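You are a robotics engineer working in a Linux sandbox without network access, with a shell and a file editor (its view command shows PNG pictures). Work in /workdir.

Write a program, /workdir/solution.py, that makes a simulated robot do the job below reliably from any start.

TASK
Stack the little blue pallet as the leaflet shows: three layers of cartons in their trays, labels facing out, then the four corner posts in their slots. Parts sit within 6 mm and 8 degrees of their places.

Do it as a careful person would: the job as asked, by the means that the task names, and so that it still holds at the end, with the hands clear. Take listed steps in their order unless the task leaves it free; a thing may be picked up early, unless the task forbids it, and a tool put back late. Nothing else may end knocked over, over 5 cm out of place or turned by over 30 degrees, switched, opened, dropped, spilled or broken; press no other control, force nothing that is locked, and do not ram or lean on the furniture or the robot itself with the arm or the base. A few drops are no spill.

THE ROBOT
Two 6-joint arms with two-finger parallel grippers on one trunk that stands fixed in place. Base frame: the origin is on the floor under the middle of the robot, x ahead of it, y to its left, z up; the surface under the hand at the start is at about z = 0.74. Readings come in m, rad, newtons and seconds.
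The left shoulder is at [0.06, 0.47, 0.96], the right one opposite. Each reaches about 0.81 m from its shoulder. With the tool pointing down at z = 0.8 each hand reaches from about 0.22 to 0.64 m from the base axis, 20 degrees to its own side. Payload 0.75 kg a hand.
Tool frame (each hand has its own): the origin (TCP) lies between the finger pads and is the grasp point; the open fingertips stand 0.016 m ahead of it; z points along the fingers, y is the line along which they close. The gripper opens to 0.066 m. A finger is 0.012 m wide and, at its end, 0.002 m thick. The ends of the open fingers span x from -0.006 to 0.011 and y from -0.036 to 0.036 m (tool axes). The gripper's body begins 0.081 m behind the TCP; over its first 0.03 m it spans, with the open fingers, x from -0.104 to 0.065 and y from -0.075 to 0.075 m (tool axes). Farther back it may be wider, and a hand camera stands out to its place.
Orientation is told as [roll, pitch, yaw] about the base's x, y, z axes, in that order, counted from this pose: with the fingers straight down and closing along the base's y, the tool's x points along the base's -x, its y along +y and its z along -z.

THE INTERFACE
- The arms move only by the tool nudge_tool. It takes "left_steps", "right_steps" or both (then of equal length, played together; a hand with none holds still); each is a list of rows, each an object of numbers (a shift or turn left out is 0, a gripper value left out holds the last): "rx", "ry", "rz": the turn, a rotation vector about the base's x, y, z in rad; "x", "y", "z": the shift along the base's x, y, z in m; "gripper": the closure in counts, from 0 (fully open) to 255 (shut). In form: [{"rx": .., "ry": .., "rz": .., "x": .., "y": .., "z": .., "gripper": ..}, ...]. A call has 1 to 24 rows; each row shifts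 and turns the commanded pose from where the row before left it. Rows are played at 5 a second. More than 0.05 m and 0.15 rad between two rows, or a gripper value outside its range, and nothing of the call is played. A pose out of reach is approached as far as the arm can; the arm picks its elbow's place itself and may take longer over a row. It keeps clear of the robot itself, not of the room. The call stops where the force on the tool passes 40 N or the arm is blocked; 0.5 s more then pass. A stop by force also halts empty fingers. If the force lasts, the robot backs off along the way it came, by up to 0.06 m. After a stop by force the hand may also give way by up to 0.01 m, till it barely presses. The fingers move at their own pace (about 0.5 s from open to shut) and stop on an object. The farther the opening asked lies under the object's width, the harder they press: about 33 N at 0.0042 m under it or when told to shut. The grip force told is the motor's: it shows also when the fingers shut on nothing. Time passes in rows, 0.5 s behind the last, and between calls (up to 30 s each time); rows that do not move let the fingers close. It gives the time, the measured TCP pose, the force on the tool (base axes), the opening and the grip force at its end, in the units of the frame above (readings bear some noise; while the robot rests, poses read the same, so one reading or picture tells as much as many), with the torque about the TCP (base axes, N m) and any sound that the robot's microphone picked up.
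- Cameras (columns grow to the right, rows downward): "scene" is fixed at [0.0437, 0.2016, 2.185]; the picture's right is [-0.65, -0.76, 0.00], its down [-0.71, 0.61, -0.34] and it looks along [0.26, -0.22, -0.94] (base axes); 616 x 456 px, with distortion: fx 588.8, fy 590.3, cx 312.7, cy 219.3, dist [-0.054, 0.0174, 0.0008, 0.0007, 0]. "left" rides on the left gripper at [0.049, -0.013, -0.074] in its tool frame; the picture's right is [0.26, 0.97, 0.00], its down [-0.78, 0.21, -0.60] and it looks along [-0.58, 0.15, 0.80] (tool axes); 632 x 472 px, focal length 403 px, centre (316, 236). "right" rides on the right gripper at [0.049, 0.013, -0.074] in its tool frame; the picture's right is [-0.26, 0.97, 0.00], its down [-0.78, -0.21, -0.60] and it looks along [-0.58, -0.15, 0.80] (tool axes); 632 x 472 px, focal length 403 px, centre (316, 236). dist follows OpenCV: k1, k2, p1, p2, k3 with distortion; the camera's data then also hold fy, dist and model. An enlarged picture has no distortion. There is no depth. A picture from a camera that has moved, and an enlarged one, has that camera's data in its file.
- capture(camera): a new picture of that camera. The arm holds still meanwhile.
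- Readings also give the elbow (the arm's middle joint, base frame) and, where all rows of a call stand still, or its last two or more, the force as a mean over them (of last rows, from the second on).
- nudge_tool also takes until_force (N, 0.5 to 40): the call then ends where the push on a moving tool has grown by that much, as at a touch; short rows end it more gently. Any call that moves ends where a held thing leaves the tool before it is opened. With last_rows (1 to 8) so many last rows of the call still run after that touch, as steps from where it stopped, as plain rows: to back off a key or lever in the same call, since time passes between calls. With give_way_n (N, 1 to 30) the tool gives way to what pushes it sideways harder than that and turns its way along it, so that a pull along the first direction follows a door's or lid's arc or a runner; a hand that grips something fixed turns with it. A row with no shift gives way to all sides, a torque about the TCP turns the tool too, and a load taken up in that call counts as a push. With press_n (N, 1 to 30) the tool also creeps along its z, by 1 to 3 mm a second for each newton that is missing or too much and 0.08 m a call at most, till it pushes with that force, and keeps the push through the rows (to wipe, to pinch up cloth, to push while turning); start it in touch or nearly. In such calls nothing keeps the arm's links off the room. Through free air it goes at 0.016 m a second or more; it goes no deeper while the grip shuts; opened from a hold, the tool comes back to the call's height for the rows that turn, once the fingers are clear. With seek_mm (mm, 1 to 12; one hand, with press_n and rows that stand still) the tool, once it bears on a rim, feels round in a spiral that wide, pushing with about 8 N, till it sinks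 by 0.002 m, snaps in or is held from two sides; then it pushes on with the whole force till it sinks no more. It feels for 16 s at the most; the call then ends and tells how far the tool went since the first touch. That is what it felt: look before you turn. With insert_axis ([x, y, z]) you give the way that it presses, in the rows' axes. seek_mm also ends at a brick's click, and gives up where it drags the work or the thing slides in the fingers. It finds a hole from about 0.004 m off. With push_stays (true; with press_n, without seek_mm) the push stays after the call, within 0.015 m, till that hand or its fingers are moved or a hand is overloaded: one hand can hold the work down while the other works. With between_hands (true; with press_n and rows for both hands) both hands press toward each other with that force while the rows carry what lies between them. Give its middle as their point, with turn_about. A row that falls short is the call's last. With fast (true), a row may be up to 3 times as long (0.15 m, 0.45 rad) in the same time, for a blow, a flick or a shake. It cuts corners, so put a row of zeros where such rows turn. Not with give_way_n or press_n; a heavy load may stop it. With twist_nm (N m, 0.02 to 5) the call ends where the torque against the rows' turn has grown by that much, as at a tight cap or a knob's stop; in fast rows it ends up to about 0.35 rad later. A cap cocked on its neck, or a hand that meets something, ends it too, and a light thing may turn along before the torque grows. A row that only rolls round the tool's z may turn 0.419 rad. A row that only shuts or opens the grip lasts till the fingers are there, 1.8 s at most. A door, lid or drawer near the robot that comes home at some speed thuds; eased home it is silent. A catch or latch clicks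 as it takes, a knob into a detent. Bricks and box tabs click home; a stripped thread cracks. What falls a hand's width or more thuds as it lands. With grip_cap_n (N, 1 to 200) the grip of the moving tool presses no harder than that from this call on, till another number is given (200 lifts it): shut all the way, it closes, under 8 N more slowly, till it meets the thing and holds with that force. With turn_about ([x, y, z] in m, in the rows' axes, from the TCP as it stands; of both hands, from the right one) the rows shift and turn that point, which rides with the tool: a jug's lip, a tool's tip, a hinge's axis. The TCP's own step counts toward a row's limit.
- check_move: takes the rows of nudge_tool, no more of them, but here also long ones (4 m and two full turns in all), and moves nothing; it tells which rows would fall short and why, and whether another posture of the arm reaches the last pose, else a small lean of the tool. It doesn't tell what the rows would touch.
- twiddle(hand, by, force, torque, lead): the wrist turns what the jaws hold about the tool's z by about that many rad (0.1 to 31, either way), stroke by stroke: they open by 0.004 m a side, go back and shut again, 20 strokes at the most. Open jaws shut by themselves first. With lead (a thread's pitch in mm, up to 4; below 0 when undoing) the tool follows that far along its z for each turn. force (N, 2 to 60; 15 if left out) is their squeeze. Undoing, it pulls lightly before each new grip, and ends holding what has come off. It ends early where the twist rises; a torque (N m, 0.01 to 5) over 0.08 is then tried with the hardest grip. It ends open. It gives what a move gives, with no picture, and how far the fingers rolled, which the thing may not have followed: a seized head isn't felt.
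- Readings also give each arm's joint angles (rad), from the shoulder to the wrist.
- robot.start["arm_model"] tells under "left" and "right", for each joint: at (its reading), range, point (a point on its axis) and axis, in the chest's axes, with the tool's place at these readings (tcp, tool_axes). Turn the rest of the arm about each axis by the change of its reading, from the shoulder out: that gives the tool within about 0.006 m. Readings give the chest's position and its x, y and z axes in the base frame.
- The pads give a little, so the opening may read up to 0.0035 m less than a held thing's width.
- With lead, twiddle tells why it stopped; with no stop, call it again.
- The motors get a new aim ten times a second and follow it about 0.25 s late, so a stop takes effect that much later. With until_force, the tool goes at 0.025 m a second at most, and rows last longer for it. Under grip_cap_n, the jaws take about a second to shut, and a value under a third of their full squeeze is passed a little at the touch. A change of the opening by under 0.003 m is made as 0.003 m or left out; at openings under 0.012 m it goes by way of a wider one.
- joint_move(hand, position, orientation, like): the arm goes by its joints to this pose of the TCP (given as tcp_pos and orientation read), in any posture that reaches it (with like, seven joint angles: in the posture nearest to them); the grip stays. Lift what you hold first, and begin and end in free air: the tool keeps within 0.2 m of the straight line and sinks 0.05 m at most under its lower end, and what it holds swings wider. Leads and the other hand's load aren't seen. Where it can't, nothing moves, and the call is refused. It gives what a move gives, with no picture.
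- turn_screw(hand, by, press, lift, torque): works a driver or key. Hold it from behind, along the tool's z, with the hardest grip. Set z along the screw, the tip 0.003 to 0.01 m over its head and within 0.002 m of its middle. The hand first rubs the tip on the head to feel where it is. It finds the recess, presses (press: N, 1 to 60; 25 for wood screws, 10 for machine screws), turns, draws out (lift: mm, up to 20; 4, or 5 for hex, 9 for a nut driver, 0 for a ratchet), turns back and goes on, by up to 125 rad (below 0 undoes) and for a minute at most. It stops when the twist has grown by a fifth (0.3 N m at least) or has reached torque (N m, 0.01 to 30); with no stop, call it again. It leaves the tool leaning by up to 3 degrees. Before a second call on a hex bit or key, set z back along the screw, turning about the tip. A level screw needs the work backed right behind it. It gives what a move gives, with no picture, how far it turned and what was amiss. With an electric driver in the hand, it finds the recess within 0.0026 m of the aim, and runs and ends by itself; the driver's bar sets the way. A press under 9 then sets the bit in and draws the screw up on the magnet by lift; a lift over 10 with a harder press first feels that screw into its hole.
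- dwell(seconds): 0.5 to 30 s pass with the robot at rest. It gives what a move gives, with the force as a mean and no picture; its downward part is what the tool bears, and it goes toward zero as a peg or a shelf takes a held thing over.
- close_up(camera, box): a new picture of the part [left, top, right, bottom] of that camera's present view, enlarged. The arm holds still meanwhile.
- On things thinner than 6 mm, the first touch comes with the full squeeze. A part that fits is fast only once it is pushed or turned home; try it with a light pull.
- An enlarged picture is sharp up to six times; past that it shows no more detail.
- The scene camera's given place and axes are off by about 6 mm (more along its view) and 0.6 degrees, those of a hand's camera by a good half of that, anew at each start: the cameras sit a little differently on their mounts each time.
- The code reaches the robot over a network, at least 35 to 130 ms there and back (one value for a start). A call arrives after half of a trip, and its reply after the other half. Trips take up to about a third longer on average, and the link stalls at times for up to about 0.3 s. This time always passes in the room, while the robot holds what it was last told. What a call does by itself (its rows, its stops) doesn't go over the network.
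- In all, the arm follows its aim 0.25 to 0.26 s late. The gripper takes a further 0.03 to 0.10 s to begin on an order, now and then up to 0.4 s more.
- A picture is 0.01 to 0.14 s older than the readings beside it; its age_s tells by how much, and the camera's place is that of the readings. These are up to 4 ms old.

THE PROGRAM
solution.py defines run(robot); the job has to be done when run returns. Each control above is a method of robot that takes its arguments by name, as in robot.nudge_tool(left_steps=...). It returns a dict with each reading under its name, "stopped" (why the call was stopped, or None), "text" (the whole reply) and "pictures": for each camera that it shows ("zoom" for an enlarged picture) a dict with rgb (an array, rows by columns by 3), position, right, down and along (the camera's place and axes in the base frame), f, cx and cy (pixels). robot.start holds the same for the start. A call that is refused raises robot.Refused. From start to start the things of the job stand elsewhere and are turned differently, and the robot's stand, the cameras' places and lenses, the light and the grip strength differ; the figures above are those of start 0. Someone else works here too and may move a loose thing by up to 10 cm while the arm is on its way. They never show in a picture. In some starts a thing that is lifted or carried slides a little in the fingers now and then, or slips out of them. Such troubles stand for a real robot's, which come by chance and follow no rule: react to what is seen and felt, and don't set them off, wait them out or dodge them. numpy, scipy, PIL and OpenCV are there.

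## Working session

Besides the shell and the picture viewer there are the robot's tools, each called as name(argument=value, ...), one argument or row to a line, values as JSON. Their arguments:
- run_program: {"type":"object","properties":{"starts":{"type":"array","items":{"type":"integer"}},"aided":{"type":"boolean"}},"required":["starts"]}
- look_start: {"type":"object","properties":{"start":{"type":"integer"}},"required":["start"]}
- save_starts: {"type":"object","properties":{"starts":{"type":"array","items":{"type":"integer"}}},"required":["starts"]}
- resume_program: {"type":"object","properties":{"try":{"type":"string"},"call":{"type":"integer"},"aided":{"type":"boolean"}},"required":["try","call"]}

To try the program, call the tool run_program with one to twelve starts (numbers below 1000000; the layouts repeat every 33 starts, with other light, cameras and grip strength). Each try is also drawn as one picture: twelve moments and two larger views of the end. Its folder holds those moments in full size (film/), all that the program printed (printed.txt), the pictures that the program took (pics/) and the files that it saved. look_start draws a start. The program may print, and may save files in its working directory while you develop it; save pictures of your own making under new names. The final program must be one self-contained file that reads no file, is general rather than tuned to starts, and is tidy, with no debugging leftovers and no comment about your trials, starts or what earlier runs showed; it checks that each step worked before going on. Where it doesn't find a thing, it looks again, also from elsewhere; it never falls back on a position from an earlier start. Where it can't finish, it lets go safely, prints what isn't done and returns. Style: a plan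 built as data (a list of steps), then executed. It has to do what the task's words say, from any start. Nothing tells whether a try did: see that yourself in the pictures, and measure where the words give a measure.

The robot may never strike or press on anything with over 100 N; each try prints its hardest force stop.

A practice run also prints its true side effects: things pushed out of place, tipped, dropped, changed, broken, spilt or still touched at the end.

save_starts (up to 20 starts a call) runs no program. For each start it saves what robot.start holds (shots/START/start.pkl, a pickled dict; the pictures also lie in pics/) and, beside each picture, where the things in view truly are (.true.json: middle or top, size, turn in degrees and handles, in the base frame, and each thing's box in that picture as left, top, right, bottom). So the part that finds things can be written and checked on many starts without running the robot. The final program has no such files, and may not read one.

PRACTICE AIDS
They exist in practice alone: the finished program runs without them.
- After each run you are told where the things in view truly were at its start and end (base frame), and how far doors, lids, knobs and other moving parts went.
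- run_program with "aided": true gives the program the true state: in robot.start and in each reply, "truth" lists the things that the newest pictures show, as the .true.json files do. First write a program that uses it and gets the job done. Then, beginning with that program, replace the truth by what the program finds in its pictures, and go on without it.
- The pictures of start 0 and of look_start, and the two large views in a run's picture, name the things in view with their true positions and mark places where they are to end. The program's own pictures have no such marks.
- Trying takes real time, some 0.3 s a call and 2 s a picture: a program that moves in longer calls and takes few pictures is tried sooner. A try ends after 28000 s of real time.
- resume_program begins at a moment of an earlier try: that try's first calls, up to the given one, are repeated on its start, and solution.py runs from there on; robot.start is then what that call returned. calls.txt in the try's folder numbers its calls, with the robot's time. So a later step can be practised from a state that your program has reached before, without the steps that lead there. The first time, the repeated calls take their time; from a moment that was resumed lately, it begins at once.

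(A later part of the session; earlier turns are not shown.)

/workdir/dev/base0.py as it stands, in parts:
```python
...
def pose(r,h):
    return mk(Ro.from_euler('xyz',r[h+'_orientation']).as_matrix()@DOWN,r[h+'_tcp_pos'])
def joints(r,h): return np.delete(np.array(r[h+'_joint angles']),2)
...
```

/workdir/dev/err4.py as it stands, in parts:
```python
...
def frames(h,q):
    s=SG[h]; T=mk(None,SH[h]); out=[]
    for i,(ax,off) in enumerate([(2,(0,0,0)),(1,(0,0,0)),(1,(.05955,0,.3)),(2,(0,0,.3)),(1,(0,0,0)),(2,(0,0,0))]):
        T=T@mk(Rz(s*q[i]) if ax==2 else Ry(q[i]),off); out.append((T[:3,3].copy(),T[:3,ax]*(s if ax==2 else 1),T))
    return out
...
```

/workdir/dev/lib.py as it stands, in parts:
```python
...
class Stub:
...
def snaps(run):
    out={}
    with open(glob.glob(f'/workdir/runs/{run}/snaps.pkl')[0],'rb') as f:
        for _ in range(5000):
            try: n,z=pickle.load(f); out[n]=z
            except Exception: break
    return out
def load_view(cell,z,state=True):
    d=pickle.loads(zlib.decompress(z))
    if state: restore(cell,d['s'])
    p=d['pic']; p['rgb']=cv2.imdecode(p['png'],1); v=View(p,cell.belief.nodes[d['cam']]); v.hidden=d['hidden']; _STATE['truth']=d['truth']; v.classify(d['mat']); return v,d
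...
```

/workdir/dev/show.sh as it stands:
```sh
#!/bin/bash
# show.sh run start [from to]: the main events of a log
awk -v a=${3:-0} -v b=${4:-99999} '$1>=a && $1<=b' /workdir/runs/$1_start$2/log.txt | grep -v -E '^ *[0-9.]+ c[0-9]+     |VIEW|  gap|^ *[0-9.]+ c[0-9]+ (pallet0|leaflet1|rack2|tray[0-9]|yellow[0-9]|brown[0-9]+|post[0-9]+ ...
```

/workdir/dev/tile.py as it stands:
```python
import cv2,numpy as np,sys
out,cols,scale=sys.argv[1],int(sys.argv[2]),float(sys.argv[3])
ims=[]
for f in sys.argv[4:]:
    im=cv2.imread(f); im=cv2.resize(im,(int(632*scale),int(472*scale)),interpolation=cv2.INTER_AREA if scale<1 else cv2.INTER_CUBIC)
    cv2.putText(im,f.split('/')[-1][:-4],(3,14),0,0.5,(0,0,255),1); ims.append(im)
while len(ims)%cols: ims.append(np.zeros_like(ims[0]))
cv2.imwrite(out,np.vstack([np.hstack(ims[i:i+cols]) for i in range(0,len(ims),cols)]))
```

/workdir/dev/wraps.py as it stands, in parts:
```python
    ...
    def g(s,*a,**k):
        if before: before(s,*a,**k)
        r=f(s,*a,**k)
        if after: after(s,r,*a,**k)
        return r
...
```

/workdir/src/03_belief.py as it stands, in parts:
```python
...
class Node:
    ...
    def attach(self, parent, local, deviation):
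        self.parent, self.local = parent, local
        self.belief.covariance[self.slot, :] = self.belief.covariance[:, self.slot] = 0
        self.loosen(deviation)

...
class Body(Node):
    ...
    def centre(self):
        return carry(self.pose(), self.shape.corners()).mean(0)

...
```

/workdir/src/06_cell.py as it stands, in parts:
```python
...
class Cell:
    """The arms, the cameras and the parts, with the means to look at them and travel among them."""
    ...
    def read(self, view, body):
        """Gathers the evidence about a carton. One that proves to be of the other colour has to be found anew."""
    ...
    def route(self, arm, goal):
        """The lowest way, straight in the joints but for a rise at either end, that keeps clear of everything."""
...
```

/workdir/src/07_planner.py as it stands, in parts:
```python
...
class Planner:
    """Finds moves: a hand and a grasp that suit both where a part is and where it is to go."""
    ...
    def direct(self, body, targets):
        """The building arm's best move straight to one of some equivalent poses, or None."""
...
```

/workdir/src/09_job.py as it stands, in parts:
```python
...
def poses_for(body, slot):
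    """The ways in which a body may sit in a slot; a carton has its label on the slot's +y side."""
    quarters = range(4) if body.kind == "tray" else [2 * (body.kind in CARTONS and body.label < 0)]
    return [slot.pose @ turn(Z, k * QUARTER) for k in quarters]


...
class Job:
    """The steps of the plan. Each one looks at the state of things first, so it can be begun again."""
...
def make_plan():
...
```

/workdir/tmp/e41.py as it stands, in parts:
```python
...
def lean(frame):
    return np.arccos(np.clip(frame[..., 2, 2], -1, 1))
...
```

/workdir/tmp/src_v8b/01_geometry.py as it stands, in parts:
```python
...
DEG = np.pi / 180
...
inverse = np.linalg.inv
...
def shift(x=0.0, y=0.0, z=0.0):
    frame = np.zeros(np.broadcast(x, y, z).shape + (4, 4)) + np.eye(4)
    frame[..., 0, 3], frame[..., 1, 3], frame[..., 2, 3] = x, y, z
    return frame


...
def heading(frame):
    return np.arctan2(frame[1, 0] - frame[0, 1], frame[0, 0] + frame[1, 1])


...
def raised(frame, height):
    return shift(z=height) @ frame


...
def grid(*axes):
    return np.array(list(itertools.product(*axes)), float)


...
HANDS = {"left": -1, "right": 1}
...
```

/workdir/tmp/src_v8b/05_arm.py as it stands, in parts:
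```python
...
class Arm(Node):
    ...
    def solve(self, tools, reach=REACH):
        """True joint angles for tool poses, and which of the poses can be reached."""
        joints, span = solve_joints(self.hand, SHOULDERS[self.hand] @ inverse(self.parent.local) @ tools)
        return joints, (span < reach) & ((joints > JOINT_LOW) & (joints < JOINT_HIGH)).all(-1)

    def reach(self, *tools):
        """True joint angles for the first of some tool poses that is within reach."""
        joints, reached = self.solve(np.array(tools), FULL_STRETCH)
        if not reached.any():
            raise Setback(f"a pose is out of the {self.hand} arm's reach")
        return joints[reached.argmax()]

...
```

View /workdir/runs/032_start3131/film.png

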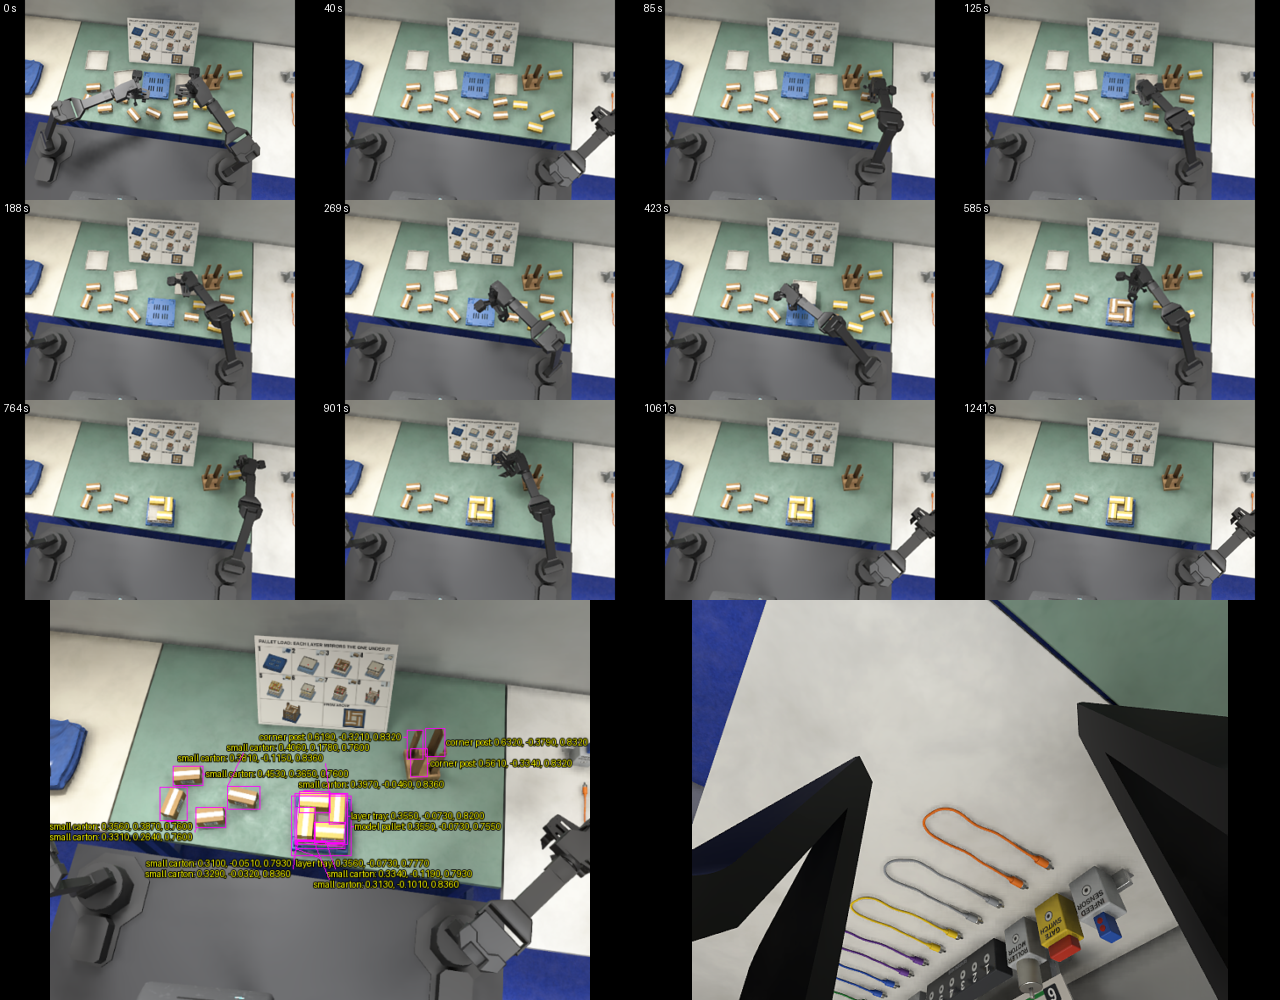

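```bash
cd /workdir; cat > tmp/w1.py <<'E'
exec(open('/workdir/dev/lib.py').read())
run='032_start3131'; S=snaps(run); cell=Cell(Stub(3131)); _STATE['cell']=cell
v,d=load_view(cell,S[34]); arm=cell.arms['right']; tr=cell.bodies[3]
print('tray',tr.centre(),heading(tr.pose())/DEG,'tool',arm.pose()[:3,3], 'grasp', arm.grasp.tool[:3,3])
j34=arm.joints().copy()
v,d=load_view(cell,S[35]); print('after',tr.centre(),'pallet',cell.pallet.centre(),heading(cell.pallet.pose())/DEG)
# replay the plan
v,d=load_view(cell,S[34]); g=arm.grasp; plan=make_plan(); job=Job(Stub(3131),[p.slot for p in plan if p.slot]); job.cell=cell; pl=Planner(cell)
targets=[cell.pallet.pose()@p for p in poses_for(tr,plan[2].slot)]
m=pl.direct(tr,targets); print('grasp',m.grasp.tool[:3,3],'target',heading(m.target)/DEG)
arm.reading=arm.reach(raised(tr.pose()@g.tool,0.04))-arm.offsets; tr.attach(arm,inverse(g.tool),np.zeros(6)); arm.held=tr; arm.opening=.002
tool=m.target@g.tool; side=np.sign(0.01*HANDS[arm.hand]-tr.local[Y,3])
across=(cell.pallet.pose()-tool@shift(y=0.03*side))[:2,3]
poses=np.array([shift(*share*across,height)@tool for share,height in grid((1,0.7,0.3,0),(0.1,0.07))])
goal=arm.solve(poses[0])[0]; way=cell.route(arm,goal)
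for a,b in zip([arm.joints()]+way,way):
    for j in np.linspace(a,b,6): T=arm.frames(j)[-1]; print(np.round(T[:3,3],3),np.round((T@tr.local)[:3,3],3),'%.0f'%(lean(T@tr.local)/DEG))
    print()
E
python tmp/w1.py
```

```text
tray [ 0.57 -0.2   0.75] 4.673110966814416 tool [ 0.5  -0.2   0.82] grasp [-0.07  0.01  0.02]
after [ 0.31 -0.15  0.75] pallet [ 0.36 -0.07  0.75] 94.37405954205647
grasp [-0.07  0.01  0.02] target -175.62899271250535
[ 0.5 -0.2  0.8] [ 0.57 -0.2   0.78] 0
[ 0.5  -0.2   0.84] [ 0.57 -0.2   0.82] 1
[ 0.5  -0.2   0.87] [ 0.57 -0.2   0.85] 1
[ 0.49 -0.2   0.91] [ 0.56 -0.2   0.89] 2
[ 0.48 -0.21  0.94] [ 0.56 -0.21  0.93] 3
[ 0.48 -0.21  0.98] [ 0.55 -0.21  0.96] 4

[ 0.48 -0.21  0.98] [ 0.55 -0.21  0.96] 4
[ 0.45 -0.18  0.96] [ 0.51 -0.22  0.94] 3
[ 0.43 -0.15  0.94] [ 0.45 -0.21  0.92] 2
[ 0.4  -0.12  0.93] [ 0.38 -0.18  0.9 ] 2
[ 0.37 -0.09  0.91] [ 0.31 -0.13  0.89] 1
[ 0.33 -0.07  0.89] [ 0.26 -0.07  0.87] 0

[ 0.33 -0.07  0.89] [ 0.26 -0.07  0.87] 0
[ 0.33 -0.07  0.89] [ 0.26 -0.07  0.87] 0
[ 0.33 -0.07  0.89] [ 0.26 -0.07  0.87] 0
[ 0.33 -0.07  0.89] [ 0.26 -0.07  0.87] 0
[ 0.33 -0.07  0.89] [ 0.26 -0.07  0.87] 0
[ 0.33 -0.07  0.89] [ 0.26 -0.07  0.87] 0
```

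```bash
cd /workdir; W=170 dev/show.sh 032 2948 1000 1790 | grep -v '^ *[0-9.]* c[0-9]* *sink' | cut -c1-175
```

```text
1001.2 c584   released brown10 [ 0.29  0.29  0.08  0.   -0.   -0.13]
1001.2 c585 PICK right brown10 [0.35 0.12] tilt 24 
1039.7 c607   released brown10 [-1.45 -0.68 -0.02  0.07  0.05 -0.04]
1042.9 c609   stack tray5[ 2.2 -0.4  0.2] brown15[22.5 44.1  0.8] brown10[ 43.6 -21.6  -0.1]
1042.9 c609 STEP carton 3 of layer 3
1042.9 c610 PICK left brown16 [0.3  0.37] tilt 0 
1060.5 c616 SETDOWN [0.33 0.12]
1071.1 c623   released brown16 [-0.02  0.38 -0.04  0.    0.03 -0.19]
1075.3 c627 PICK right brown16 [0.33 0.12] tilt 24 
1100.1 c637 SETDOWN [ 0.41 -0.23]
1113.6 c645   released brown16 [ 1.25  2.05  0.06 -0.   -0.06  0.1 ]
1113.6 c646 PICK right brown16 [ 0.41 -0.23] tilt 0 
1155.1 c670   released brown16 [ 0.4   0.77  0.05 -0.04 -0.03 -0.12]
1157.7 c672   stack tray5[ 2.9 -1.   0.6] brown15[22.6 43.6  1. ] brown10[ 47.1 -22.9   1.4] brown16[-20.2 -42.8   0.1]
1157.7 c672 STEP carton 4 of layer 3
1157.7 c673 PICK left brown13 [0.43 0.41] tilt 0 
1176.1 c679 SETDOWN [0.33 0.12]
1185.9 c686   released brown13 [-0.74 -0.64  0.08 -0.   -0.   -0.05]
1185.9 c687 PICK right brown13 [0.33 0.12] tilt 24 
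1232.1 c712   released brown13 [-0.48 -1.68  0.22 -0.06 -0.05 -0.18]
1236.4 c714   stack tray5[ 3.4 -2.3  0.6] brown15[25.1 41.8  0.8] brown13[-42.2  21.4   0.5] brown10[ 48.1 -24.5   2. ] brown16[-18.2 -48.3   0.5]
1236.4 c714 STEP tray 3
1236.4 c715 PICK right brown13 [ 0.34 -0.11] tilt 0 
1251.9 c723 SETDOWN [ 0.41 -0.23]
1265.2 c731   released brown13 [ 0.1   1.01  0.02 -0.01 -0.04 -0.2 ]
1265.2 c732 PICK right brown16 [ 0.41 -0.08] tilt 0 
1277.9 c738 SETDOWN [ 0.53 -0.2 ]
1288.9 c746   released brown16 [-0.5   0.07  0.08 -0.   -0.    0.03]
1288.9 c747 PICK right brown15 [ 0.32 -0.04] tilt 0 
1305.3 c754 SETDOWN [ 0.41 -0.35]
1318.7 c763   released brown15 [ 1.53  0.72  0.06 -0.   -0.01  0.26]
1318.7 c764 PICK right brown10 [ 0.38 -0.01] tilt 0 
1338.8 c773 SETDOWN [ 0.41 -0.48]
1356.3 c783   released brown10 [-5.04  1.25  0.08 -0.    0.   -0.18]
1356.3 c784 PICK right tray5 [ 0.36 -0.06] tilt 0 
1395.6 c811   released tray5 [ 0.72  0.76  0.16 -0.14 -0.06  0.17]
1398.0 c813   stack tray5[0.9 0.5 0.1]
1398.0 c813 STEP carton 1 of layer 3
1398.0 c814 PICK right brown13 [ 0.41 -0.23] tilt 0 
1426.1 c832   released brown13 [ 0.42  0.07  0.1  -0.02  0.01  0.15]
1428.6 c834   stack tray5[0.9 0.5 0.1] brown13[23.8 43.2  0.2]
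1428.6 c834 STEP carton 2 of layer 3
1428.6 c835 PICK right brown16 [ 0.53 -0.21] tilt 0 
1468.8 c862   released brown16 [ 0.26 -0.29  0.02 -0.05  0.02 -0.  ]
1472.4 c864   stack tray5[2.  1.5 1. ] brown16[ 45.2 -20.8   0.9] brown13[23.4 47.3  1.2]
1472.4 c864 STEP carton 3 of layer 3
1472.4 c865 PICK right brown15 [ 0.41 -0.36] tilt 0 
1511.3 c889   released brown15 [ 1.38  2.88  0.   -0.   -0.1   0.1 ]
1521.1 c893   stack tray5[1.8 1.  1.4] brown13[22.7 47.2  1.5] brown16[ 46.4 -21.3   1.7] brown15[-19.3 -38.6   1. ]
1521.1 c894 PICK right brown15 [ 0.4  -0.08] tilt 0 
1553.7 c914   released brown15 [ 1.31  1.18  0.13 -0.01 -0.01  0.17]
1556.3 c916   stack tray5[1.7 0.7 1.5] brown13[22.6 46.7  1.3] brown16[ 46.4 -21.7   1.8] brown15[-19.  -42.1   1.6]
1556.3 c916 STEP carton 4 of layer 3
1556.3 c917 PICK right brown10 [ 0.41 -0.48] tilt 0 
1596.6 c943   released brown10 [0.49 0.24 0.07 0.   0.03 0.03]
1599.5 c945   stack tray5[1.8 1.2 1.5] brown13[24.4 47.2  1.9] brown16[ 46.6 -21.    1.8] brown10[-42.1  23.1   1.5] brown15[-18.5 -43.1   1.6]
1599.5 c945 STEP post 1
1599.5 c946 PICK right post19 [ 0.53 -0.33] tilt 12 
1636.8 c970   released post19 [ 0.06  0.19  1.   -0.14 -0.3  -0.29]
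1644.8 c974   stack tray5[1.8 0.9 1.4] brown13[24.7 46.8  1.8] brown10[-42.   22.7   1.4] brown16[ 46.6 -21.5   1.6] brown15[-18.3 -43.7   1.6]
1644.8 c974 STEP post 2
1644.8 c975 PICK right post18 [ 0.58 -0.33] tilt 12 
1692.1 c1001   released post18 [-0.42  0.22  0.86  0.18 -0.08  0.24]
1694.8 c1003   stack tray5[1.7 1.2 1.4] brown13[24.8 46.9  1.7] brown10[-42.   22.9   1.4] brown16[ 46.7 -21.3   1.7] brown15[-18.4 -43.6   1.6]
1694.8 c1003 STEP post 3
1694.8 c1004 PICK right post20 [ 0.52 -0.39] tilt 12 
1731.6 c1030   released post20 [ 0.11 -0.03  0.84  0.15 -0.11  0.19]
1738.6 c1034   stack tray5[1.6 2.2 0.7] brown13[25.3 48.   1. ] brown10[-41.9  24.9   0.6] brown16[ 46.2 -20.6   0.8] brown15[-19.  -41.9   0.8]
1738.6 c1034 STEP post 4
1738.6 c1035 PICK right post21 [ 0.58 -0.39] tilt 18 
1771.1 c1054   released post21 [ 0.15  0.47  0.91  0.04 -0.12  0.21]
1775.6 c1056   stack tray5[1.  3.  0.2] brown16[ 45.3 -20.7   0.4] brown10[-42.3  25.7   0.2] brown13[25.1 48.2  0.6] brown15[-20.1 -41.3   0.2]
1775.6 c1056 STEP stand clear
1780.6 c1057 SUMMARY t1.6 b1.4 b1.9 b2.7 b1.0 t1.0 y0.4 y2.8 y2.0 y1.4 t3.1 b5.6 b3.3 b3.4 b2.8 p2.8 p0.4 p2.4 p1.0
```

```bash
cd /workdir; W=170 dev/show.sh 032 2912 660 2230 | grep -v -E '^ *[0-9.]* c[0-9]* *(sink|released)' | cut -c1-150
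```

```text
 674.2 c393 SETBACK the fingers do not get round the tray
 684.3 c400   stack tray5[-0.5  0.   0. ] yellow6[-24.2  43.8   0.1] yellow9[41.1 24.7 -0. ] yellow7[-44.2 -21.8   0.4] yellow8[ 23.9 -42.1  -0.1]
 684.3 c401 PICK right tray4 [0.38 0.09] tilt 12 
 728.0 c431   stack tray4[-0.8  1.3 -0.3]
 728.0 c432 PICK right tray4 [ 0.37 -0.1 ] tilt 0 
 763.0 c455   stack tray4[-0.  -0.7  0.1]
 763.0 c455 STEP carton 1 of layer 3
 763.0 c456 PICK left brown15 [0.4  0.25] tilt 0 
 778.0 c462 SETDOWN [0.33 0.07]
 788.3 c470 PICK right brown15 [0.33 0.07] tilt 12 
 827.9 c493   stack tray4[ 0.4 -0.7  0.1] brown15[22.9 40.9  0.2]
 827.9 c493 STEP carton 2 of layer 3
 827.9 c494 PICK left brown10 [0.42 0.39] tilt 0 
 843.0 c500 SETDOWN [0.33 0.07]
 852.5 c508 PICK right brown10 [0.33 0.07] tilt 12 
 893.7 c533   stack tray4[ 1.  -0.6  0.3] brown15[22.7 43.2  0.3] brown10[ 42.7 -22.7   0.2]
 893.7 c533 STEP carton 3 of layer 3
 893.7 c534 PICK left brown12 [0.32 0.45] tilt 0 
 910.2 c542 SETDOWN [0.33 0.07]
 919.9 c550 PICK right brown12 [0.33 0.07] tilt 12 
 962.0 c575   stack tray4[ 1.4 -1.   0.4] brown15[22.7 43.5  0.3] brown10[ 44.9 -23.6   1.3] brown12[-20.8 -44.2   0.4]
 962.0 c575 STEP carton 4 of layer 3
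 962.0 c576 PICK left brown14 [0.41 0.48] tilt 0 
 978.1 c583 SETDOWN [0.33 0.07]
 988.9 c591 PICK right brown14 [0.33 0.07] tilt 12 
1047.0 c622 LOSE brown15
1047.0 c622   stack tray4[ 1.3 -1.7  0.5] brown14[-42.7  22.1   0.4] brown10[ 45.8 -24.1   2.4] brown12[-19.8 -47.4   0.6]
1047.0 c622 STEP carton 1 of layer 3
1047.0 c623 SEARCH ['brown15']
1071.2 c637 TRACK brown15
1094.7 c645   traced 0.88 4 views
1103.6 c647 TRACKED brown15 st3 at [ 0.33 -0.07  0.88] up [0.01 0.   1.  ] lab 0.0/0.0 | true small ca off 1 tilt 0
1103.6 c647 SEARCHED []
1110.3 c651 PICK right brown15 [ 0.33 -0.07] tilt 0 
1128.7 c660 SETDOWN [ 0.41 -0.28]
1148.4 c671 PICK right brown15 [ 0.41 -0.28] tilt 0 
1184.0 c691   stack tray4[ 2.4 -2.4  0. ] brown14[-41.3  21.7  -0.1] brown15[24.9 39.7  0.1] brown12[-19.2 -48.2  -0.1] brown10[ 46.8 -25.3   2. ]
1184.0 c691 STEP carton 2 of layer 3
1184.0 c692 PICK right brown10 [ 0.4  -0.05] tilt 0 
1223.1 c717   stack tray4[ 2.3 -2.7  0.1] brown14[-41.4  21.5   0.1] brown15[24.6 39.8  0.3] brown12[-20.8 -48.1   0.1] brown10[ 47.1 -26.5  -0.1]
1223.1 c718 PICK right brown10 [ 0.4  -0.05] tilt 0 
1256.4 c741   stack tray4[ 2.7 -3.5 -0. ] brown14[-40.9  20.8  -0. ] brown15[25.2 38.9  0.2] brown12[-20.7 -48.9   0.1] brown10[ 46.3 -26.9   0.1]
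1256.4 c742 PICK right brown10 [ 0.4  -0.05] tilt 0 
1287.0 c762   stack tray4[ 3.  -3.7  0. ] brown14[-40.7  20.5  -0.1] brown15[25.4 38.7  0.3] brown12[-20.5 -49.1   0.1] brown10[ 46.8 -27.8   0.2]
1287.0 c763 PICK right brown10 [ 0.4  -0.05] tilt 0 
1320.0 c785   stack tray4[ 3.  -3.6  0. ] brown14[-40.7  20.7   0.1] brown15[25.3 39.2  0.3] brown12[-20.4 -49.1   0.1] brown10[ 46.2 -26.9   0.3]
1320.0 c786 PICK right brown10 [ 0.4  -0.05] tilt 0 
1356.8 c812   stack tray4[ 2.8 -3.7  0. ] brown14[-40.8  20.6   0.1] brown15[25.1 39.7  0.3] brown10[ 46.  -27.2   0.3] brown12[-22.1 -48.8   0.3]
1356.8 c813 PICK right brown10 [ 0.4  -0.05] tilt 0 
1391.8 c837   stack tray4[ 2.9 -3.6  0. ] brown14[-40.8  20.7   0.1] brown15[25.1 39.8  0.3] brown10[ 45.9 -27.3   0.6] brown12[-22.3 -48.7   0.3]
1391.8 c837 STEP carton 3 of layer 3
1391.8 c838 PICK right brown12 [ 0.42 -0.12] tilt 0 
1427.3 c862   stack tray4[ 1.4 -2.9 -0.9] brown14[-42.   22.2  -0.8] brown15[24.  40.1 -0.7] brown10[ 44.1 -27.2  -0.2] brown12[-21.7 -45.7  -0.4]
1427.3 c862 STEP carton 4 of layer 3
1427.3 c862 STEP post 1
1427.3 c863 PICK right post19 [ 0.49 -0.37] tilt 12 
1475.9 c897   stack tray4[ 1.2 -3.  -1. ] brown14[-41.9  22.   -0.9] brown15[23.8 40.  -0.8] brown10[ 44.  -27.5  -0.3] brown12[-21.9 -45.8  -0.5]
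1475.9 c897 STEP tray 3
1475.9 c898 PICK right post19 [ 0.31 -0.03] tilt 12 
1488.5 c906 SETDOWN [ 0.56 -0.23]
1506.1 c918 PICK right brown14 [ 0.35 -0.14] tilt 0 
1520.2 c925 SETDOWN [ 0.41 -0.28]
1532.9 c934 PICK right brown15 [ 0.33 -0.07] tilt 12 
1546.3 c941 SETDOWN [ 0.41 -0.45]
1558.0 c950 PICK right brown10 [ 0.4  -0.05] tilt 12 
1576.7 c957 SETDOWN [ 0.51 -0.53]
1596.7 c968 PICK right brown12 [ 0.42 -0.12] tilt 0 
1615.2 c977 SETDOWN [ 0.61 -0.53]
1630.5 c987 PICK right tray4 [ 0.37 -0.09] tilt 0 
1671.6 c1015   stack tray4[0.2 0.1 0.3]
1671.6 c1015 STEP carton 1 of layer 3
1671.6 c1016 PICK right brown14 [ 0.41 -0.28] tilt 0 
1707.7 c1038   stack tray4[0.5 0.1 0.2] brown14[22.7 42.3  0.4]
1707.7 c1038 STEP carton 2 of layer 3
1707.7 c1039 PICK right brown15 [ 0.41 -0.46] tilt 12 
1752.0 c1065   stack tray4[0.4 0.  0.3] brown14[21.9 45.   0.1] brown15[ 45.  -22.8   0.1]
1752.0 c1065 STEP carton 3 of layer 3
1752.0 c1066 PICK right brown10 [ 0.51 -0.53] tilt 0 
1796.1 c1091   stack tray4[ 0.6 -0.3  0.4] brown14[21.8 44.9  0.2] brown10[-23.  -44.1   0.3] brown15[ 45.9 -22.9   0.5]
1796.1 c1091 STEP carton 4 of layer 3
1796.1 c1092 PICK right brown12 [ 0.61 -0.53] tilt 0 
1834.0 c1115   stack tray4[ 1.  -0.4  0.4] brown14[23.8 44.6  0.6] brown12[-42.9  23.3   0.5] brown15[ 46.2 -22.8   0.8] brown10[-22.5 -44.1   0.2]
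1834.0 c1115 STEP post 1
1834.0 c1116 PICK right post19 [ 0.56 -0.25] tilt 12 
1872.0 c1141   stack tray4[ 1.6 -0.6  0.3] brown12[-42.2  23.1   0.5] brown14[25.1 44.1  0.7] brown15[ 46.7 -23.3   0.7] brown10[-22.1 -44.7   0.2]
1872.0 c1141 STEP post 2
1872.0 c1142 PICK right post18 [ 0.55 -0.37] tilt 12 
1924.5 c1173   stack tray4[ 1.  -0.3  0.4] brown14[24.2 44.6  0.8] brown12[-42.6  23.5   0.6] brown15[ 46.4 -22.8   0.7] brown10[-22.5 -44.2   0.3]
1924.5 c1173 STEP post 3
1924.5 c1174 PICK right post20 [ 0.49 -0.43] tilt 12 
1956.6 c1195   stack tray4[ 0.8 -0.3  0.5] brown14[24.1 44.6  0.8] brown12[-42.7  23.5   0.5] brown15[ 46.3 -22.7   0.6] brown10[-22.5 -44.    0.4]
1956.6 c1195 STEP post 4
1956.6 c1196 PICK right post21 [ 0.55 -0.43] tilt 12 
2218.2 c1403   stack tray4[-1.5 -1.3  0.1] brown14[21.7 45.5  0.2] brown12[-45.5  24.8  -0.1] brown15[ 43.4 -22.    0.2] brown10[-25.6 -43.   -0.1]
2218.2 c1403 STEP stand clear
2225.7 c1405 SUMMARY t0.8 b1.8 b2.1 b2.2 b1.4 t1.2 y0.9 y1.1 y3.1 y0.8 t2.0 b2.8 b1.2 b2.5 b2.9 p2.5 p2.6 p1.9 p2.3
```

```bash
cd /workdir; W=170 dev/show.sh 032 2876 1270 1660 | cut -c1-150; echo; W=170 dev/show.sh 032 2704 725 800 | cut -c1-150; echo;  W=170 dev/show.sh 032 2704 1040 1150 | cut -c1-150
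```

```text
1307.0 c750 SETBACK the post cannot be lined up with its slot
1309.5 c751 SETDOWN [ 0.41 -0.25]
1320.5 c758 LOSE post20
1323.5 c760 SETBACK the post is not where it should be
1330.8 c764   stack tray4[-0.9 -0.8  0.4] brown11[24.  42.8  0.4] brown12[-43.9  23.1  -0.3] brown16[ 43.2 -23.1   0.8] brown14[-23.1 -45.9   0.4]
1330.8 c765 SEARCH ['post20']
1350.0 c779 TRACK post20
1372.5 c787   traced 0.96 4 views
1381.0 c789 TRACKED post20 st2 at [ 0.4  -0.21  0.79] up [-0.87  0.    0.49] lab 0.0/0.0 | true small ca off 112 tilt 0
1381.0 c789 SEARCHED []
1381.0 c789 PICK right post20 [ 0.4  -0.21] tilt 60 ROUGH
1402.3 c799 SETDOWN [ 0.41 -0.25]
1417.8 c808   released post20 [-0.07 -0.34  0.25 -0.5   0.22 -0.23]
1417.8 c809 PICK right post20 [ 0.4  -0.27] tilt 0 
1436.3 c819 SETBACK the post cannot be lined up with its slot
1439.0 c820 SETDOWN [ 0.41 -0.25]
1456.0 c830   released post20 [-0.73 -2.17  0.03  0.03  0.12  0.26]
1462.9 c834   stack tray4[ 1.1 -1.3  1.3] brown11[25.1 42.6  1.5] brown12[-42.3  21.6   0.9] brown16[ 45.3 -23.4   1.7] brown14[-20.1 -47.2   1.5]
1462.9 c835 PICK right post20 [ 0.39 -0.27] tilt 12 
1517.6 c868   released post20 [-0.2   0.15  0.83  0.06  0.03 -0.14]
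1530.9 c874   stack tray4[ 1.  -1.   1.4] brown11[25.  43.1  1.8] brown12[-42.4  21.9   1. ] brown16[ 45.5 -22.9   1.9] brown14[-20.  -47.1   1.7]
1530.9 c874 STEP post 3
1530.9 c875 PICK right post21 [ 0.66 -0.43] tilt 24 
1570.0 c901   released post21 [-0.   -0.04  1.18  0.05 -0.05 -0.5 ]
1577.4 c905   stack tray4[ 1.  -0.7  1.1] brown11[25.2 43.2  1.4] brown12[-42.2  22.4   0.7] brown16[ 45.2 -23.    1.3] brown14[-20.2 -46.7   1.3]
1577.4 c905 STEP post 4
1577.4 c906 PICK right post18 [ 0.66 -0.38] tilt 18 
1626.8 c941   released post18 [-0.37 -0.32  1.19 -0.09  0.2   0.04]
1642.4 c949   stack tray4[ 1.  -0.7  1. ] brown11[25.5 43.   1.3] brown12[-42.1  22.5   0.4] brown16[ 45.2 -23.3   1.3] brown14[-20.2 -46.7   1.3]
1642.4 c949 STEP stand clear
1650.0 c951 SUMMARY t0.9 b2.9 b1.5 b1.2 b1.8 t0.4 y2.0 y2.2 y2.0 y1.5 t1.2 b2.5 b2.2 b4.5 b1.2 p2.4 p2.3 p2.3 p1.5

 727.8 c410   released tray5 [-0.48  1.05 -0.1   0.08 -0.04 90.22]
 730.6 c412   stack tray5[1.1 0.1 0.2]
 730.6 c412 STEP carton 1 of layer 3
 730.6 c413 PICK left brown14 [0.66 0.2 ] tilt 22 ROUGH
 746.5 c419 SETDOWN [0.33 0.05]
 746.5 c419 SETBACK the hand has no room with the brown held like this
 746.5 c419 SETDOWN [0.33 0.05]
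 757.3 c422 SETBACK the hand has no room with the brown held like this
 757.3 c422 SETDOWN [0.33 0.07]
 776.6 c431   released brown14 [-0.3  -0.26  0.05  0.   -0.    0.32]
 785.5 c434   stack tray5[1.2 0.1 0.3]
 785.5 c435 PICK right brown14 [0.33 0.07] tilt 12 

1047.7 c583   released brown11 [-0.21  0.16  0.03  0.01 -0.02 -0.16]
1050.7 c585   stack tray5[1.2 0.1 0.3] brown14[23.3 43.6  0.3] brown11[-41.8  23.3   0.2] brown17[ 44.  -22.3   0.3] brown10[-21.9 -42.8   0.4]
1050.7 c585 STEP post 1
1050.7 c586 PICK right post19 [ 0.58 -0.27] tilt 12 
1064.6 c594 SETBACK the right arm finds no clear way
1064.6 c594 SETDOWN [ 0.46 -0.3 ]
1084.9 c605   released post19 [-0.88 -0.95  0.08 -0.06  0.07  0.17]
1088.3 c607   stack tray5[1.2 0.1 0.2] brown11[-42.   23.4   0.2] brown14[23.4 43.6  0.3] brown17[ 44.  -22.3   0.3] brown10[-22.  -42.8   0.4]
1088.3 c608 PICK right post19 [ 0.44 -0.32] tilt 12 
1105.2 c616 SETBACK the right arm finds no clear way
1105.2 c616 SETDOWN [ 0.46 -0.33]
1121.3 c624   released post19 [-0.11  0.58  0.09 -0.03 -0.09  0.15]
1124.5 c626   stack tray5[1.2 0.1 0.2] brown11[-42.1  23.4   0.3] brown14[23.4 43.6  0.4] brown10[-22.  -42.8   0.3] brown17[ 44.  -22.3   0.3]
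1124.5 c627 PICK right post19 [ 0.44 -0.32] tilt 0 
```

```bash
cd /workdir; awk '$1>=1184 && $1<=1290' runs/032_start2912/log.txt | grep -E 'sink|VIEW|tray4|PICK|released|gap|brown10 ' | cut -c1-150 | head -75
```

```text
1184.0 c691 VIEW 192 cam right
1184.0 c691     brown10   ok sh 1.00 su 1.00 L 415 chi  0.1 [ 0.07  0.03 -0.01 -0.01  0.04 -0.1 ]
1184.0 c691     tray4     ok sh 0.72 su 0.54 L 702 chi  0.3 [ 0.05 -0.19 -0.03 -0.04 -0.02 -0.05]
1184.0 c691   stack tray4[ 2.4 -2.4  0. ] brown14[-41.3  21.7  -0.1] brown15[24.9 39.7  0.1] brown12[-19.2 -48.2  -0.1] brown10[ 46.8 -25.3   2. ]
1184.0 c692 VIEW 193 cam scene
1184.0 c692     brown10   ok sh 0.95 su 0.91 L 576 chi  0.4 [ 0.03 -0.13  0.02  0.05  0.01 -0.09]
1184.0 c692     tray4     ok sh 0.57 su 0.49 L 719 chi  0.1 [-0.06  0.04 -0.01 -0.01  0.   -0.01]
1184.0 c692 PICK right brown10 [ 0.4  -0.05] tilt 0 
1191.9 c695 VIEW 194 cam right
1191.9 c695     brown10   ok sh 0.95 su 0.84 L 274 chi  0.7 [-0.24 -0.09  0.2   0.02  0.    0.  ]
1201.3 c701   gap 42.2
1204.7 c704 VIEW 195 cam right
1204.7 c704     brown10   ok sh 1.00 su 1.00 L 234 chi  3.0 [-0.96 -0.38 -0.74 -0.33  0.8  -1.11]
1208.8 c707 VIEW 196 cam right
1208.8 c707     brown10   ok sh 1.00 su 1.00 L 207 chi  0.5 [-0.25 -0.24  0.04 -0.33 -0.04 -0.1 ]
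1212.5 c709     sink -2.2 [-0.03 -0.74]
1213.6 c710     sink 0.1 [0.71 1.69]
1216.5 c713 VIEW 197 cam right
1216.5 c713     brown10   ok sh 0.95 su 0.84 L 274 chi  0.2 [ 0.73  0.13  0.12  0.    0.   -0.12]
1216.5 c713   released brown10 [ 1.34  1.86  0.06  0.   -0.   -0.13]
1219.9 c715 VIEW 198 cam right
1219.9 c715     brown10   ok sh 1.00 su 1.00 L 382 chi  0.3 [ 0.04  0.18 -0.06  0.04  0.05  0.02]
1219.9 c715     tray4     ok sh 0.69 su 0.50 L 731 chi  1.0 [ 0.4  -0.12  0.02 -0.05  0.04  0.01]
1223.1 c717 VIEW 199 cam right
1223.1 c717     brown10   ok sh 0.86 su 0.26 L 407 chi  1.0 [-0.11  0.15  0.13  0.05 -0.12 -0.08]
1223.1 c717     tray4     ok sh 0.81 su 0.64 L 488 chi  1.0 [ 0.18 -0.22  0.01  0.01  0.    0.08]
1223.1 c717   stack tray4[ 2.3 -2.7  0.1] brown14[-41.4  21.5   0.1] brown15[24.6 39.8  0.3] brown12[-20.8 -48.1   0.1] brown10[ 47.1 -26.5  -0.1]
1223.1 c718 VIEW 200 cam scene
1223.1 c718     brown10   ok sh 0.90 su 0.84 L 576 chi  0.3 [ 0.04 -0.05  0.03  0.09  0.05  0.04]
1223.1 c718     tray4     ok sh 0.59 su 0.44 L 705 chi  0.0 [ 0.01  0.04 -0.01 -0.01  0.01  0.  ]
1223.1 c718 PICK right brown10 [ 0.4  -0.05] tilt 0 
1226.7 c720 VIEW 201 cam right
1226.7 c720     brown10   ok sh 0.95 su 0.84 L 267 chi  0.8 [ 0.16 -0.3  -0.03  0.02  0.01  0.  ]
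1234.9 c725   gap 42.2
1237.9 c728 VIEW 202 cam right
1237.9 c728     brown10   ok sh 0.94 su 0.63 L 231 chi  1.3 [-0.75 -0.01 -0.3  -0.44  0.08  0.57]
1242.2 c731 VIEW 203 cam right
1242.2 c731     brown10   ok sh 1.00 su 1.00 L 209 chi  0.1 [-0.08 -0.09 -0.06 -0.12 -0.13  0.04]
1245.8 c733     sink -1.8 [-0.31 -1.33]
1247.3 c734     sink 0.2 [1.05 1.79]
1250.0 c736     sink -0.0 [0.06 0.62]
1252.9 c739 VIEW 204 cam right
1252.9 c739     brown10   ok sh 0.94 su 0.81 L 274 chi  0.2 [ 0.53 -0.06  0.17  0.01  0.    0.15]
1252.9 c739   released brown10 [0.51 0.57 0.07 0.01 0.01 0.03]
1256.4 c741 VIEW 205 cam right
1256.4 c741     brown10   ok sh 0.96 su 0.83 L 387 chi  0.4 [ 0.04  0.2  -0.06  0.04  0.07  0.04]
1256.4 c741     tray4     ok sh 0.68 su 0.52 L 750 chi  0.6 [ 0.3  -0.14 -0.04 -0.04  0.03 -0.01]
1256.4 c741   stack tray4[ 2.7 -3.5 -0. ] brown14[-40.9  20.8  -0. ] brown15[25.2 38.9  0.2] brown12[-20.7 -48.9   0.1] brown10[ 46.3 -26.9   0.1]
1256.4 c742 VIEW 206 cam scene
1256.4 c742     brown10   ok sh 0.95 su 0.90 L 576 chi  0.3 [0.06 0.09 0.02 0.09 0.06 0.06]
1256.4 c742     tray4     NO sh 0.51 su 0.56 L 662 chi  0.3 [ 0.16 -0.02 -0.02 -0.    0.01  0.02]
1256.4 c742 PICK right brown10 [ 0.4  -0.05] tilt 0 
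1260.3 c744 VIEW 207 cam right
1260.3 c744     brown10   ok sh 0.94 su 0.83 L 268 chi  0.1 [ 0.14 -0.03  0.05  0.01 -0.   -0.03]
1268.5 c749   gap 42.2
1270.7 c751 VIEW 208 cam right
1270.7 c751     brown10   ok sh 0.92 su 0.63 L 234 chi  1.0 [-0.54 -0.3  -0.34 -0.61  0.3  -0.44]
1275.0 c754 VIEW 209 cam right
1275.0 c754     brown10   ok sh 1.00 su 1.00 L 206 chi  0.2 [ 0.03 -0.23  0.05 -0.32 -0.16 -0.06]
1279.0 c756     sink -2.4 [-0.8  -0.95]
1280.6 c757     sink -0.1 [0.48 0.15]
1283.5 c760 VIEW 210 cam right
1283.5 c760     brown10   ok sh 0.94 su 0.83 L 274 chi  0.7 [1.33 0.07 0.17 0.01 0.01 0.15]
1283.5 c760   released brown10 [ 1.66  0.29  0.06 -0.    0.01  0.12]
1287.0 c762 VIEW 211 cam right
1287.0 c762     brown10   ok sh 1.00 su 1.00 L 384 chi  0.4 [-0.03  0.23 -0.    0.02 -0.    0.03]
1287.0 c762     tray4     ok sh 0.63 su 0.40 L 732 chi  0.2 [ 0.17 -0.01 -0.01 -0.03  0.01  0.04]
1287.0 c762   stack tray4[ 3.  -3.7  0. ] brown14[-40.7  20.5  -0.1] brown15[25.4 38.7  0.3] brown12[-20.5 -49.1   0.1] brown10[ 46.8 -27.8   0.2]
1287.0 c763 VIEW 212 cam scene
1287.0 c763     brown10   ok sh 0.95 su 0.90 L 576 chi  0.2 [0.07 0.06 0.03 0.1  0.03 0.05]
1287.0 c763     tray4     NO sh 0.49 su 0.53 L 648 chi  0.1 [ 0.07  0.01 -0.01 -0.01  0.01  0.02]
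1287.0 c763 PICK right brown10 [ 0.4  -0.05] tilt 0 
```

```bash
cd /workdir; awk '$1>=1956 && $1<=2220' runs/032_start2912/log.txt | grep -E 'sink|PICK|released|gap' | cut -c1-100 | head -50; awk '$1>=1956 && $1<=2010' runs/032_start2912/log.txt | grep -E 'VIEW|post21|pallet0' | cut -c1-130 | head -40
```

```text
1956.6 c1196 PICK right post21 [ 0.55 -0.43] tilt 12 
1967.7 c1203   gap 1.9
1986.5 c1216     sink 1.6 [-0.42 -0.02]
2000.7 c1228     sink 1.5 [-1.74  0.21]
2014.7 c1240     sink 1.8 [-2.11 -0.28]
2029.1 c1252     sink 1.5 [-1.1   0.29]
2043.2 c1264     sink 1.5 [0.63 0.58]
2057.5 c1276     sink 1.3 [1.88 2.96]
2077.2 c1291     sink 1.5 [-1.04 -0.64]
2091.1 c1303     sink 1.4 [ 0.88 -0.68]
2104.9 c1315     sink 1.3 [ 0.62 -0.14]
2119.2 c1327     sink -0.3 [1.87 1.82]
2133.3 c1339     sink 1.4 [0.39 0.31]
2153.2 c1354     sink 1.1 [0.6  1.14]
2167.2 c1366     sink 0.9 [-0.65 -0.97]
2181.8 c1378     sink 1.1 [-0.31  0.93]
2196.1 c1390     sink -8.2 [-2.13 -3.58]
2197.9 c1391     sink -18.5 [-2.63 -4.08]
2199.4 c1392     sink 1.9 [0.53 3.24]
2202.3 c1395   released post21 [-0.24  0.02  1.06 -0.1  -0.22  0.45]
1956.6 c1195 VIEW 321 cam right
1956.6 c1195     pallet0   ok sh 0.91 su 0.81 L 334 chi  0.3 [-0.06 -0.04 -0.17  0.03  0.05 -0.04]
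1956.6 c1196 VIEW 322 cam scene
1956.6 c1196     pallet0   ok sh 0.73 su 0.65 L 497 chi  0.1 [-0.05  0.08 -0.01 -0.02 -0.01  0.01]
1956.6 c1196     post21    ok sh 1.00 su 1.00 L 280 chi  1.2 [-0.06  0.1   0.03 -0.14 -0.05 -0.01]
1956.6 c1196 PICK right post21 [ 0.55 -0.43] tilt 12 
1960.6 c1198 VIEW 323 cam right
1960.6 c1198     post21    ok sh 0.84 su 0.55 L 197 chi  4.4 [ 0.02  0.64  0.08 -0.18 -0.06 -0.04]
1973.6 c1206 VIEW 324 cam right
1973.6 c1206     post21    ok sh 0.79 su 0.44 L 447 chi  0.1 [-0.1  -0.04  0.06 -0.06 -0.02 -0.1 ]
1973.6 c1206     pallet0   ok sh 0.61 su 0.52 L 194 chi  1.2 [-0.33  0.21  0.15 -0.03  0.02  0.01]
1977.3 c1209 VIEW 325 cam right
1977.3 c1209     post21    ok sh 0.64 su 0.38 L 449 chi  0.7 [ 0.1   0.93 -0.08  0.33 -0.04 -0.15]
1977.3 c1209     pallet0   ok sh 0.72 su 0.62 L 197 chi  0.3 [ 0.06  0.14  0.07 -0.02  0.01  0.05]
1980.6 c1212 VIEW 326 cam right
1980.6 c1212     post21    ok sh 0.75 su 0.41 L 439 chi  0.7 [ 0.57  0.94  0.13  0.33 -0.2  -0.02]
1980.6 c1212     pallet0   ok sh 0.69 su 0.67 L 197 chi  0.4 [-0.25 -0.02  0.04 -0.01  0.01  0.02]
1984.0 c1215 VIEW 327 cam right
1984.0 c1215     post21    ok sh 0.78 su 0.38 L 572 chi  0.2 [ 0.58  0.41 -0.05  0.13 -0.22  0.04]
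1984.0 c1215     pallet0   ok sh 0.73 su 0.57 L 195 chi  2.8 [-0.31  0.49  0.11 -0.04  0.03 -0.07]
1988.1 c1218 VIEW 328 cam right
1988.1 c1218     post21    ok sh 0.69 su 0.31 L 537 chi  1.1 [-0.23  1.33  0.1   0.46  0.04  0.1 ]
1988.1 c1218     pallet0   ok sh 0.78 su 0.56 L 205 chi  0.3 [-0.14 -0.23  0.06 -0.01  0.01 -0.02]
1991.4 c1221 VIEW 329 cam right
1991.4 c1221     post21    ok sh 0.74 su 0.32 L 579 chi  0.7 [ 0.97 -0.76  0.17 -0.27 -0.34  0.07]
1991.4 c1221     pallet0   ok sh 0.69 su 0.71 L 181 chi  1.0 [ 0.29 -0.12  0.09 -0.01  0.    0.12]
1994.8 c1224 VIEW 330 cam right
1994.8 c1224     post21    ok sh 0.70 su 0.27 L 467 chi  2.8 [ 1.8   1.6   0.32  0.56 -0.66 -0.02]
1994.8 c1224     pallet0   ok sh 0.73 su 0.51 L 182 chi  0.6 [ 0.19 -0.08  0.06 -0.01  0.    0.09]
1998.2 c1227 VIEW 331 cam right
1998.2 c1227     post21    ok sh 0.66 su 0.32 L 467 chi  0.9 [ 0.49 -1.14  0.02 -0.4  -0.17  0.02]
1998.2 c1227     pallet0   ok sh 0.63 su 0.52 L 175 chi  0.2 [-0.17 -0.05 -0.03  0.01 -0.    0.01]
2002.2 c1230 VIEW 332 cam right
2002.2 c1230     post21    ok sh 0.62 su 0.25 L 427 chi  0.8 [-0.09  1.13  0.05  0.4   0.03  0.05]
2002.2 c1230     pallet0   ok sh 0.72 su 0.48 L 182 chi  0.5 [-0.23  0.27  0.03 -0.01  0.01 -0.02]
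2005.6 c1233 VIEW 333 cam right
2005.6 c1233     post21    ok sh 0.64 su 0.26 L 437 chi  0.6 [ 0.89 -0.67  0.12 -0.24 -0.34 -0.05]
2005.6 c1233     pallet0   ok sh 0.76 su 0.72 L 172 chi  1.0 [ 0.27 -0.3   0.02  0.   -0.01  0.05]
2008.9 c1236 VIEW 334 cam right
2008.9 c1236     post21    ok sh 0.72 su 0.32 L 450 chi  0.7 [ 1.33  0.27  0.14  0.09 -0.47 -0.07]
```

```bash
cd /workdir/runs/032_start2912; python ../../dev/tile.py /workdir/tmp/t.jpg 2 0.8 v325.jpg v327.jpg v330.jpg v385.jpg; awk '$1>=2180 && $1<=2205' log.txt | grep -E 'VIEW|post21|sink' | cut -c1-120
```

```text
2181.8 c1378     sink 1.1 [-0.31  0.93]
2183.3 c1380 VIEW 382 cam right
2183.3 c1380     post21    ok sh 0.74 su 0.28 L 432 chi  0.9 [-1.11  0.93  0.04  0.32  0.4   0.04]
2186.8 c1383 VIEW 383 cam right
2186.8 c1383     post21    ok sh 0.75 su 0.32 L 432 chi  1.1 [-0.06 -1.32  0.06 -0.48  0.02 -0.06]
2190.1 c1386 VIEW 384 cam right
2190.1 c1386     post21    ok sh 0.78 su 0.34 L 439 chi  1.8 [-0.8  -1.62  0.01 -0.57  0.29 -0.1 ]
2193.3 c1389 VIEW 385 cam right
2193.3 c1389     post21    NO sh 0.55 su 0.29 L 431 chi  0.1 [ 0.07  0.24  0.1   0.1  -0.07 -0.04]
2193.3 c1389     post21    NO sh 0.55 su 0.29 L 431 chi  0.1 [ 0.13  0.22  0.15  0.09 -0.08 -0.26]
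2193.3 c1389     post21    ok sh 0.55 su 0.29 L 431 chi  0.1 [ 0.25  0.11  0.1   0.07 -0.08 -0.91]
2196.1 c1390     sink -8.2 [-2.13 -3.58]
2197.9 c1391     sink -18.5 [-2.63 -4.08]
2199.4 c1392     sink 1.9 [0.53 3.24]
2202.3 c1395 VIEW 386 cam right
2202.3 c1395     post21    ok sh 0.92 su 0.67 L 532 chi  0.6 [ 0.31  0.13  1.05 -0.07 -0.26  0.45]
2202.3 c1395   released post21 [-0.24  0.02  1.06 -0.1  -0.22  0.45]
```

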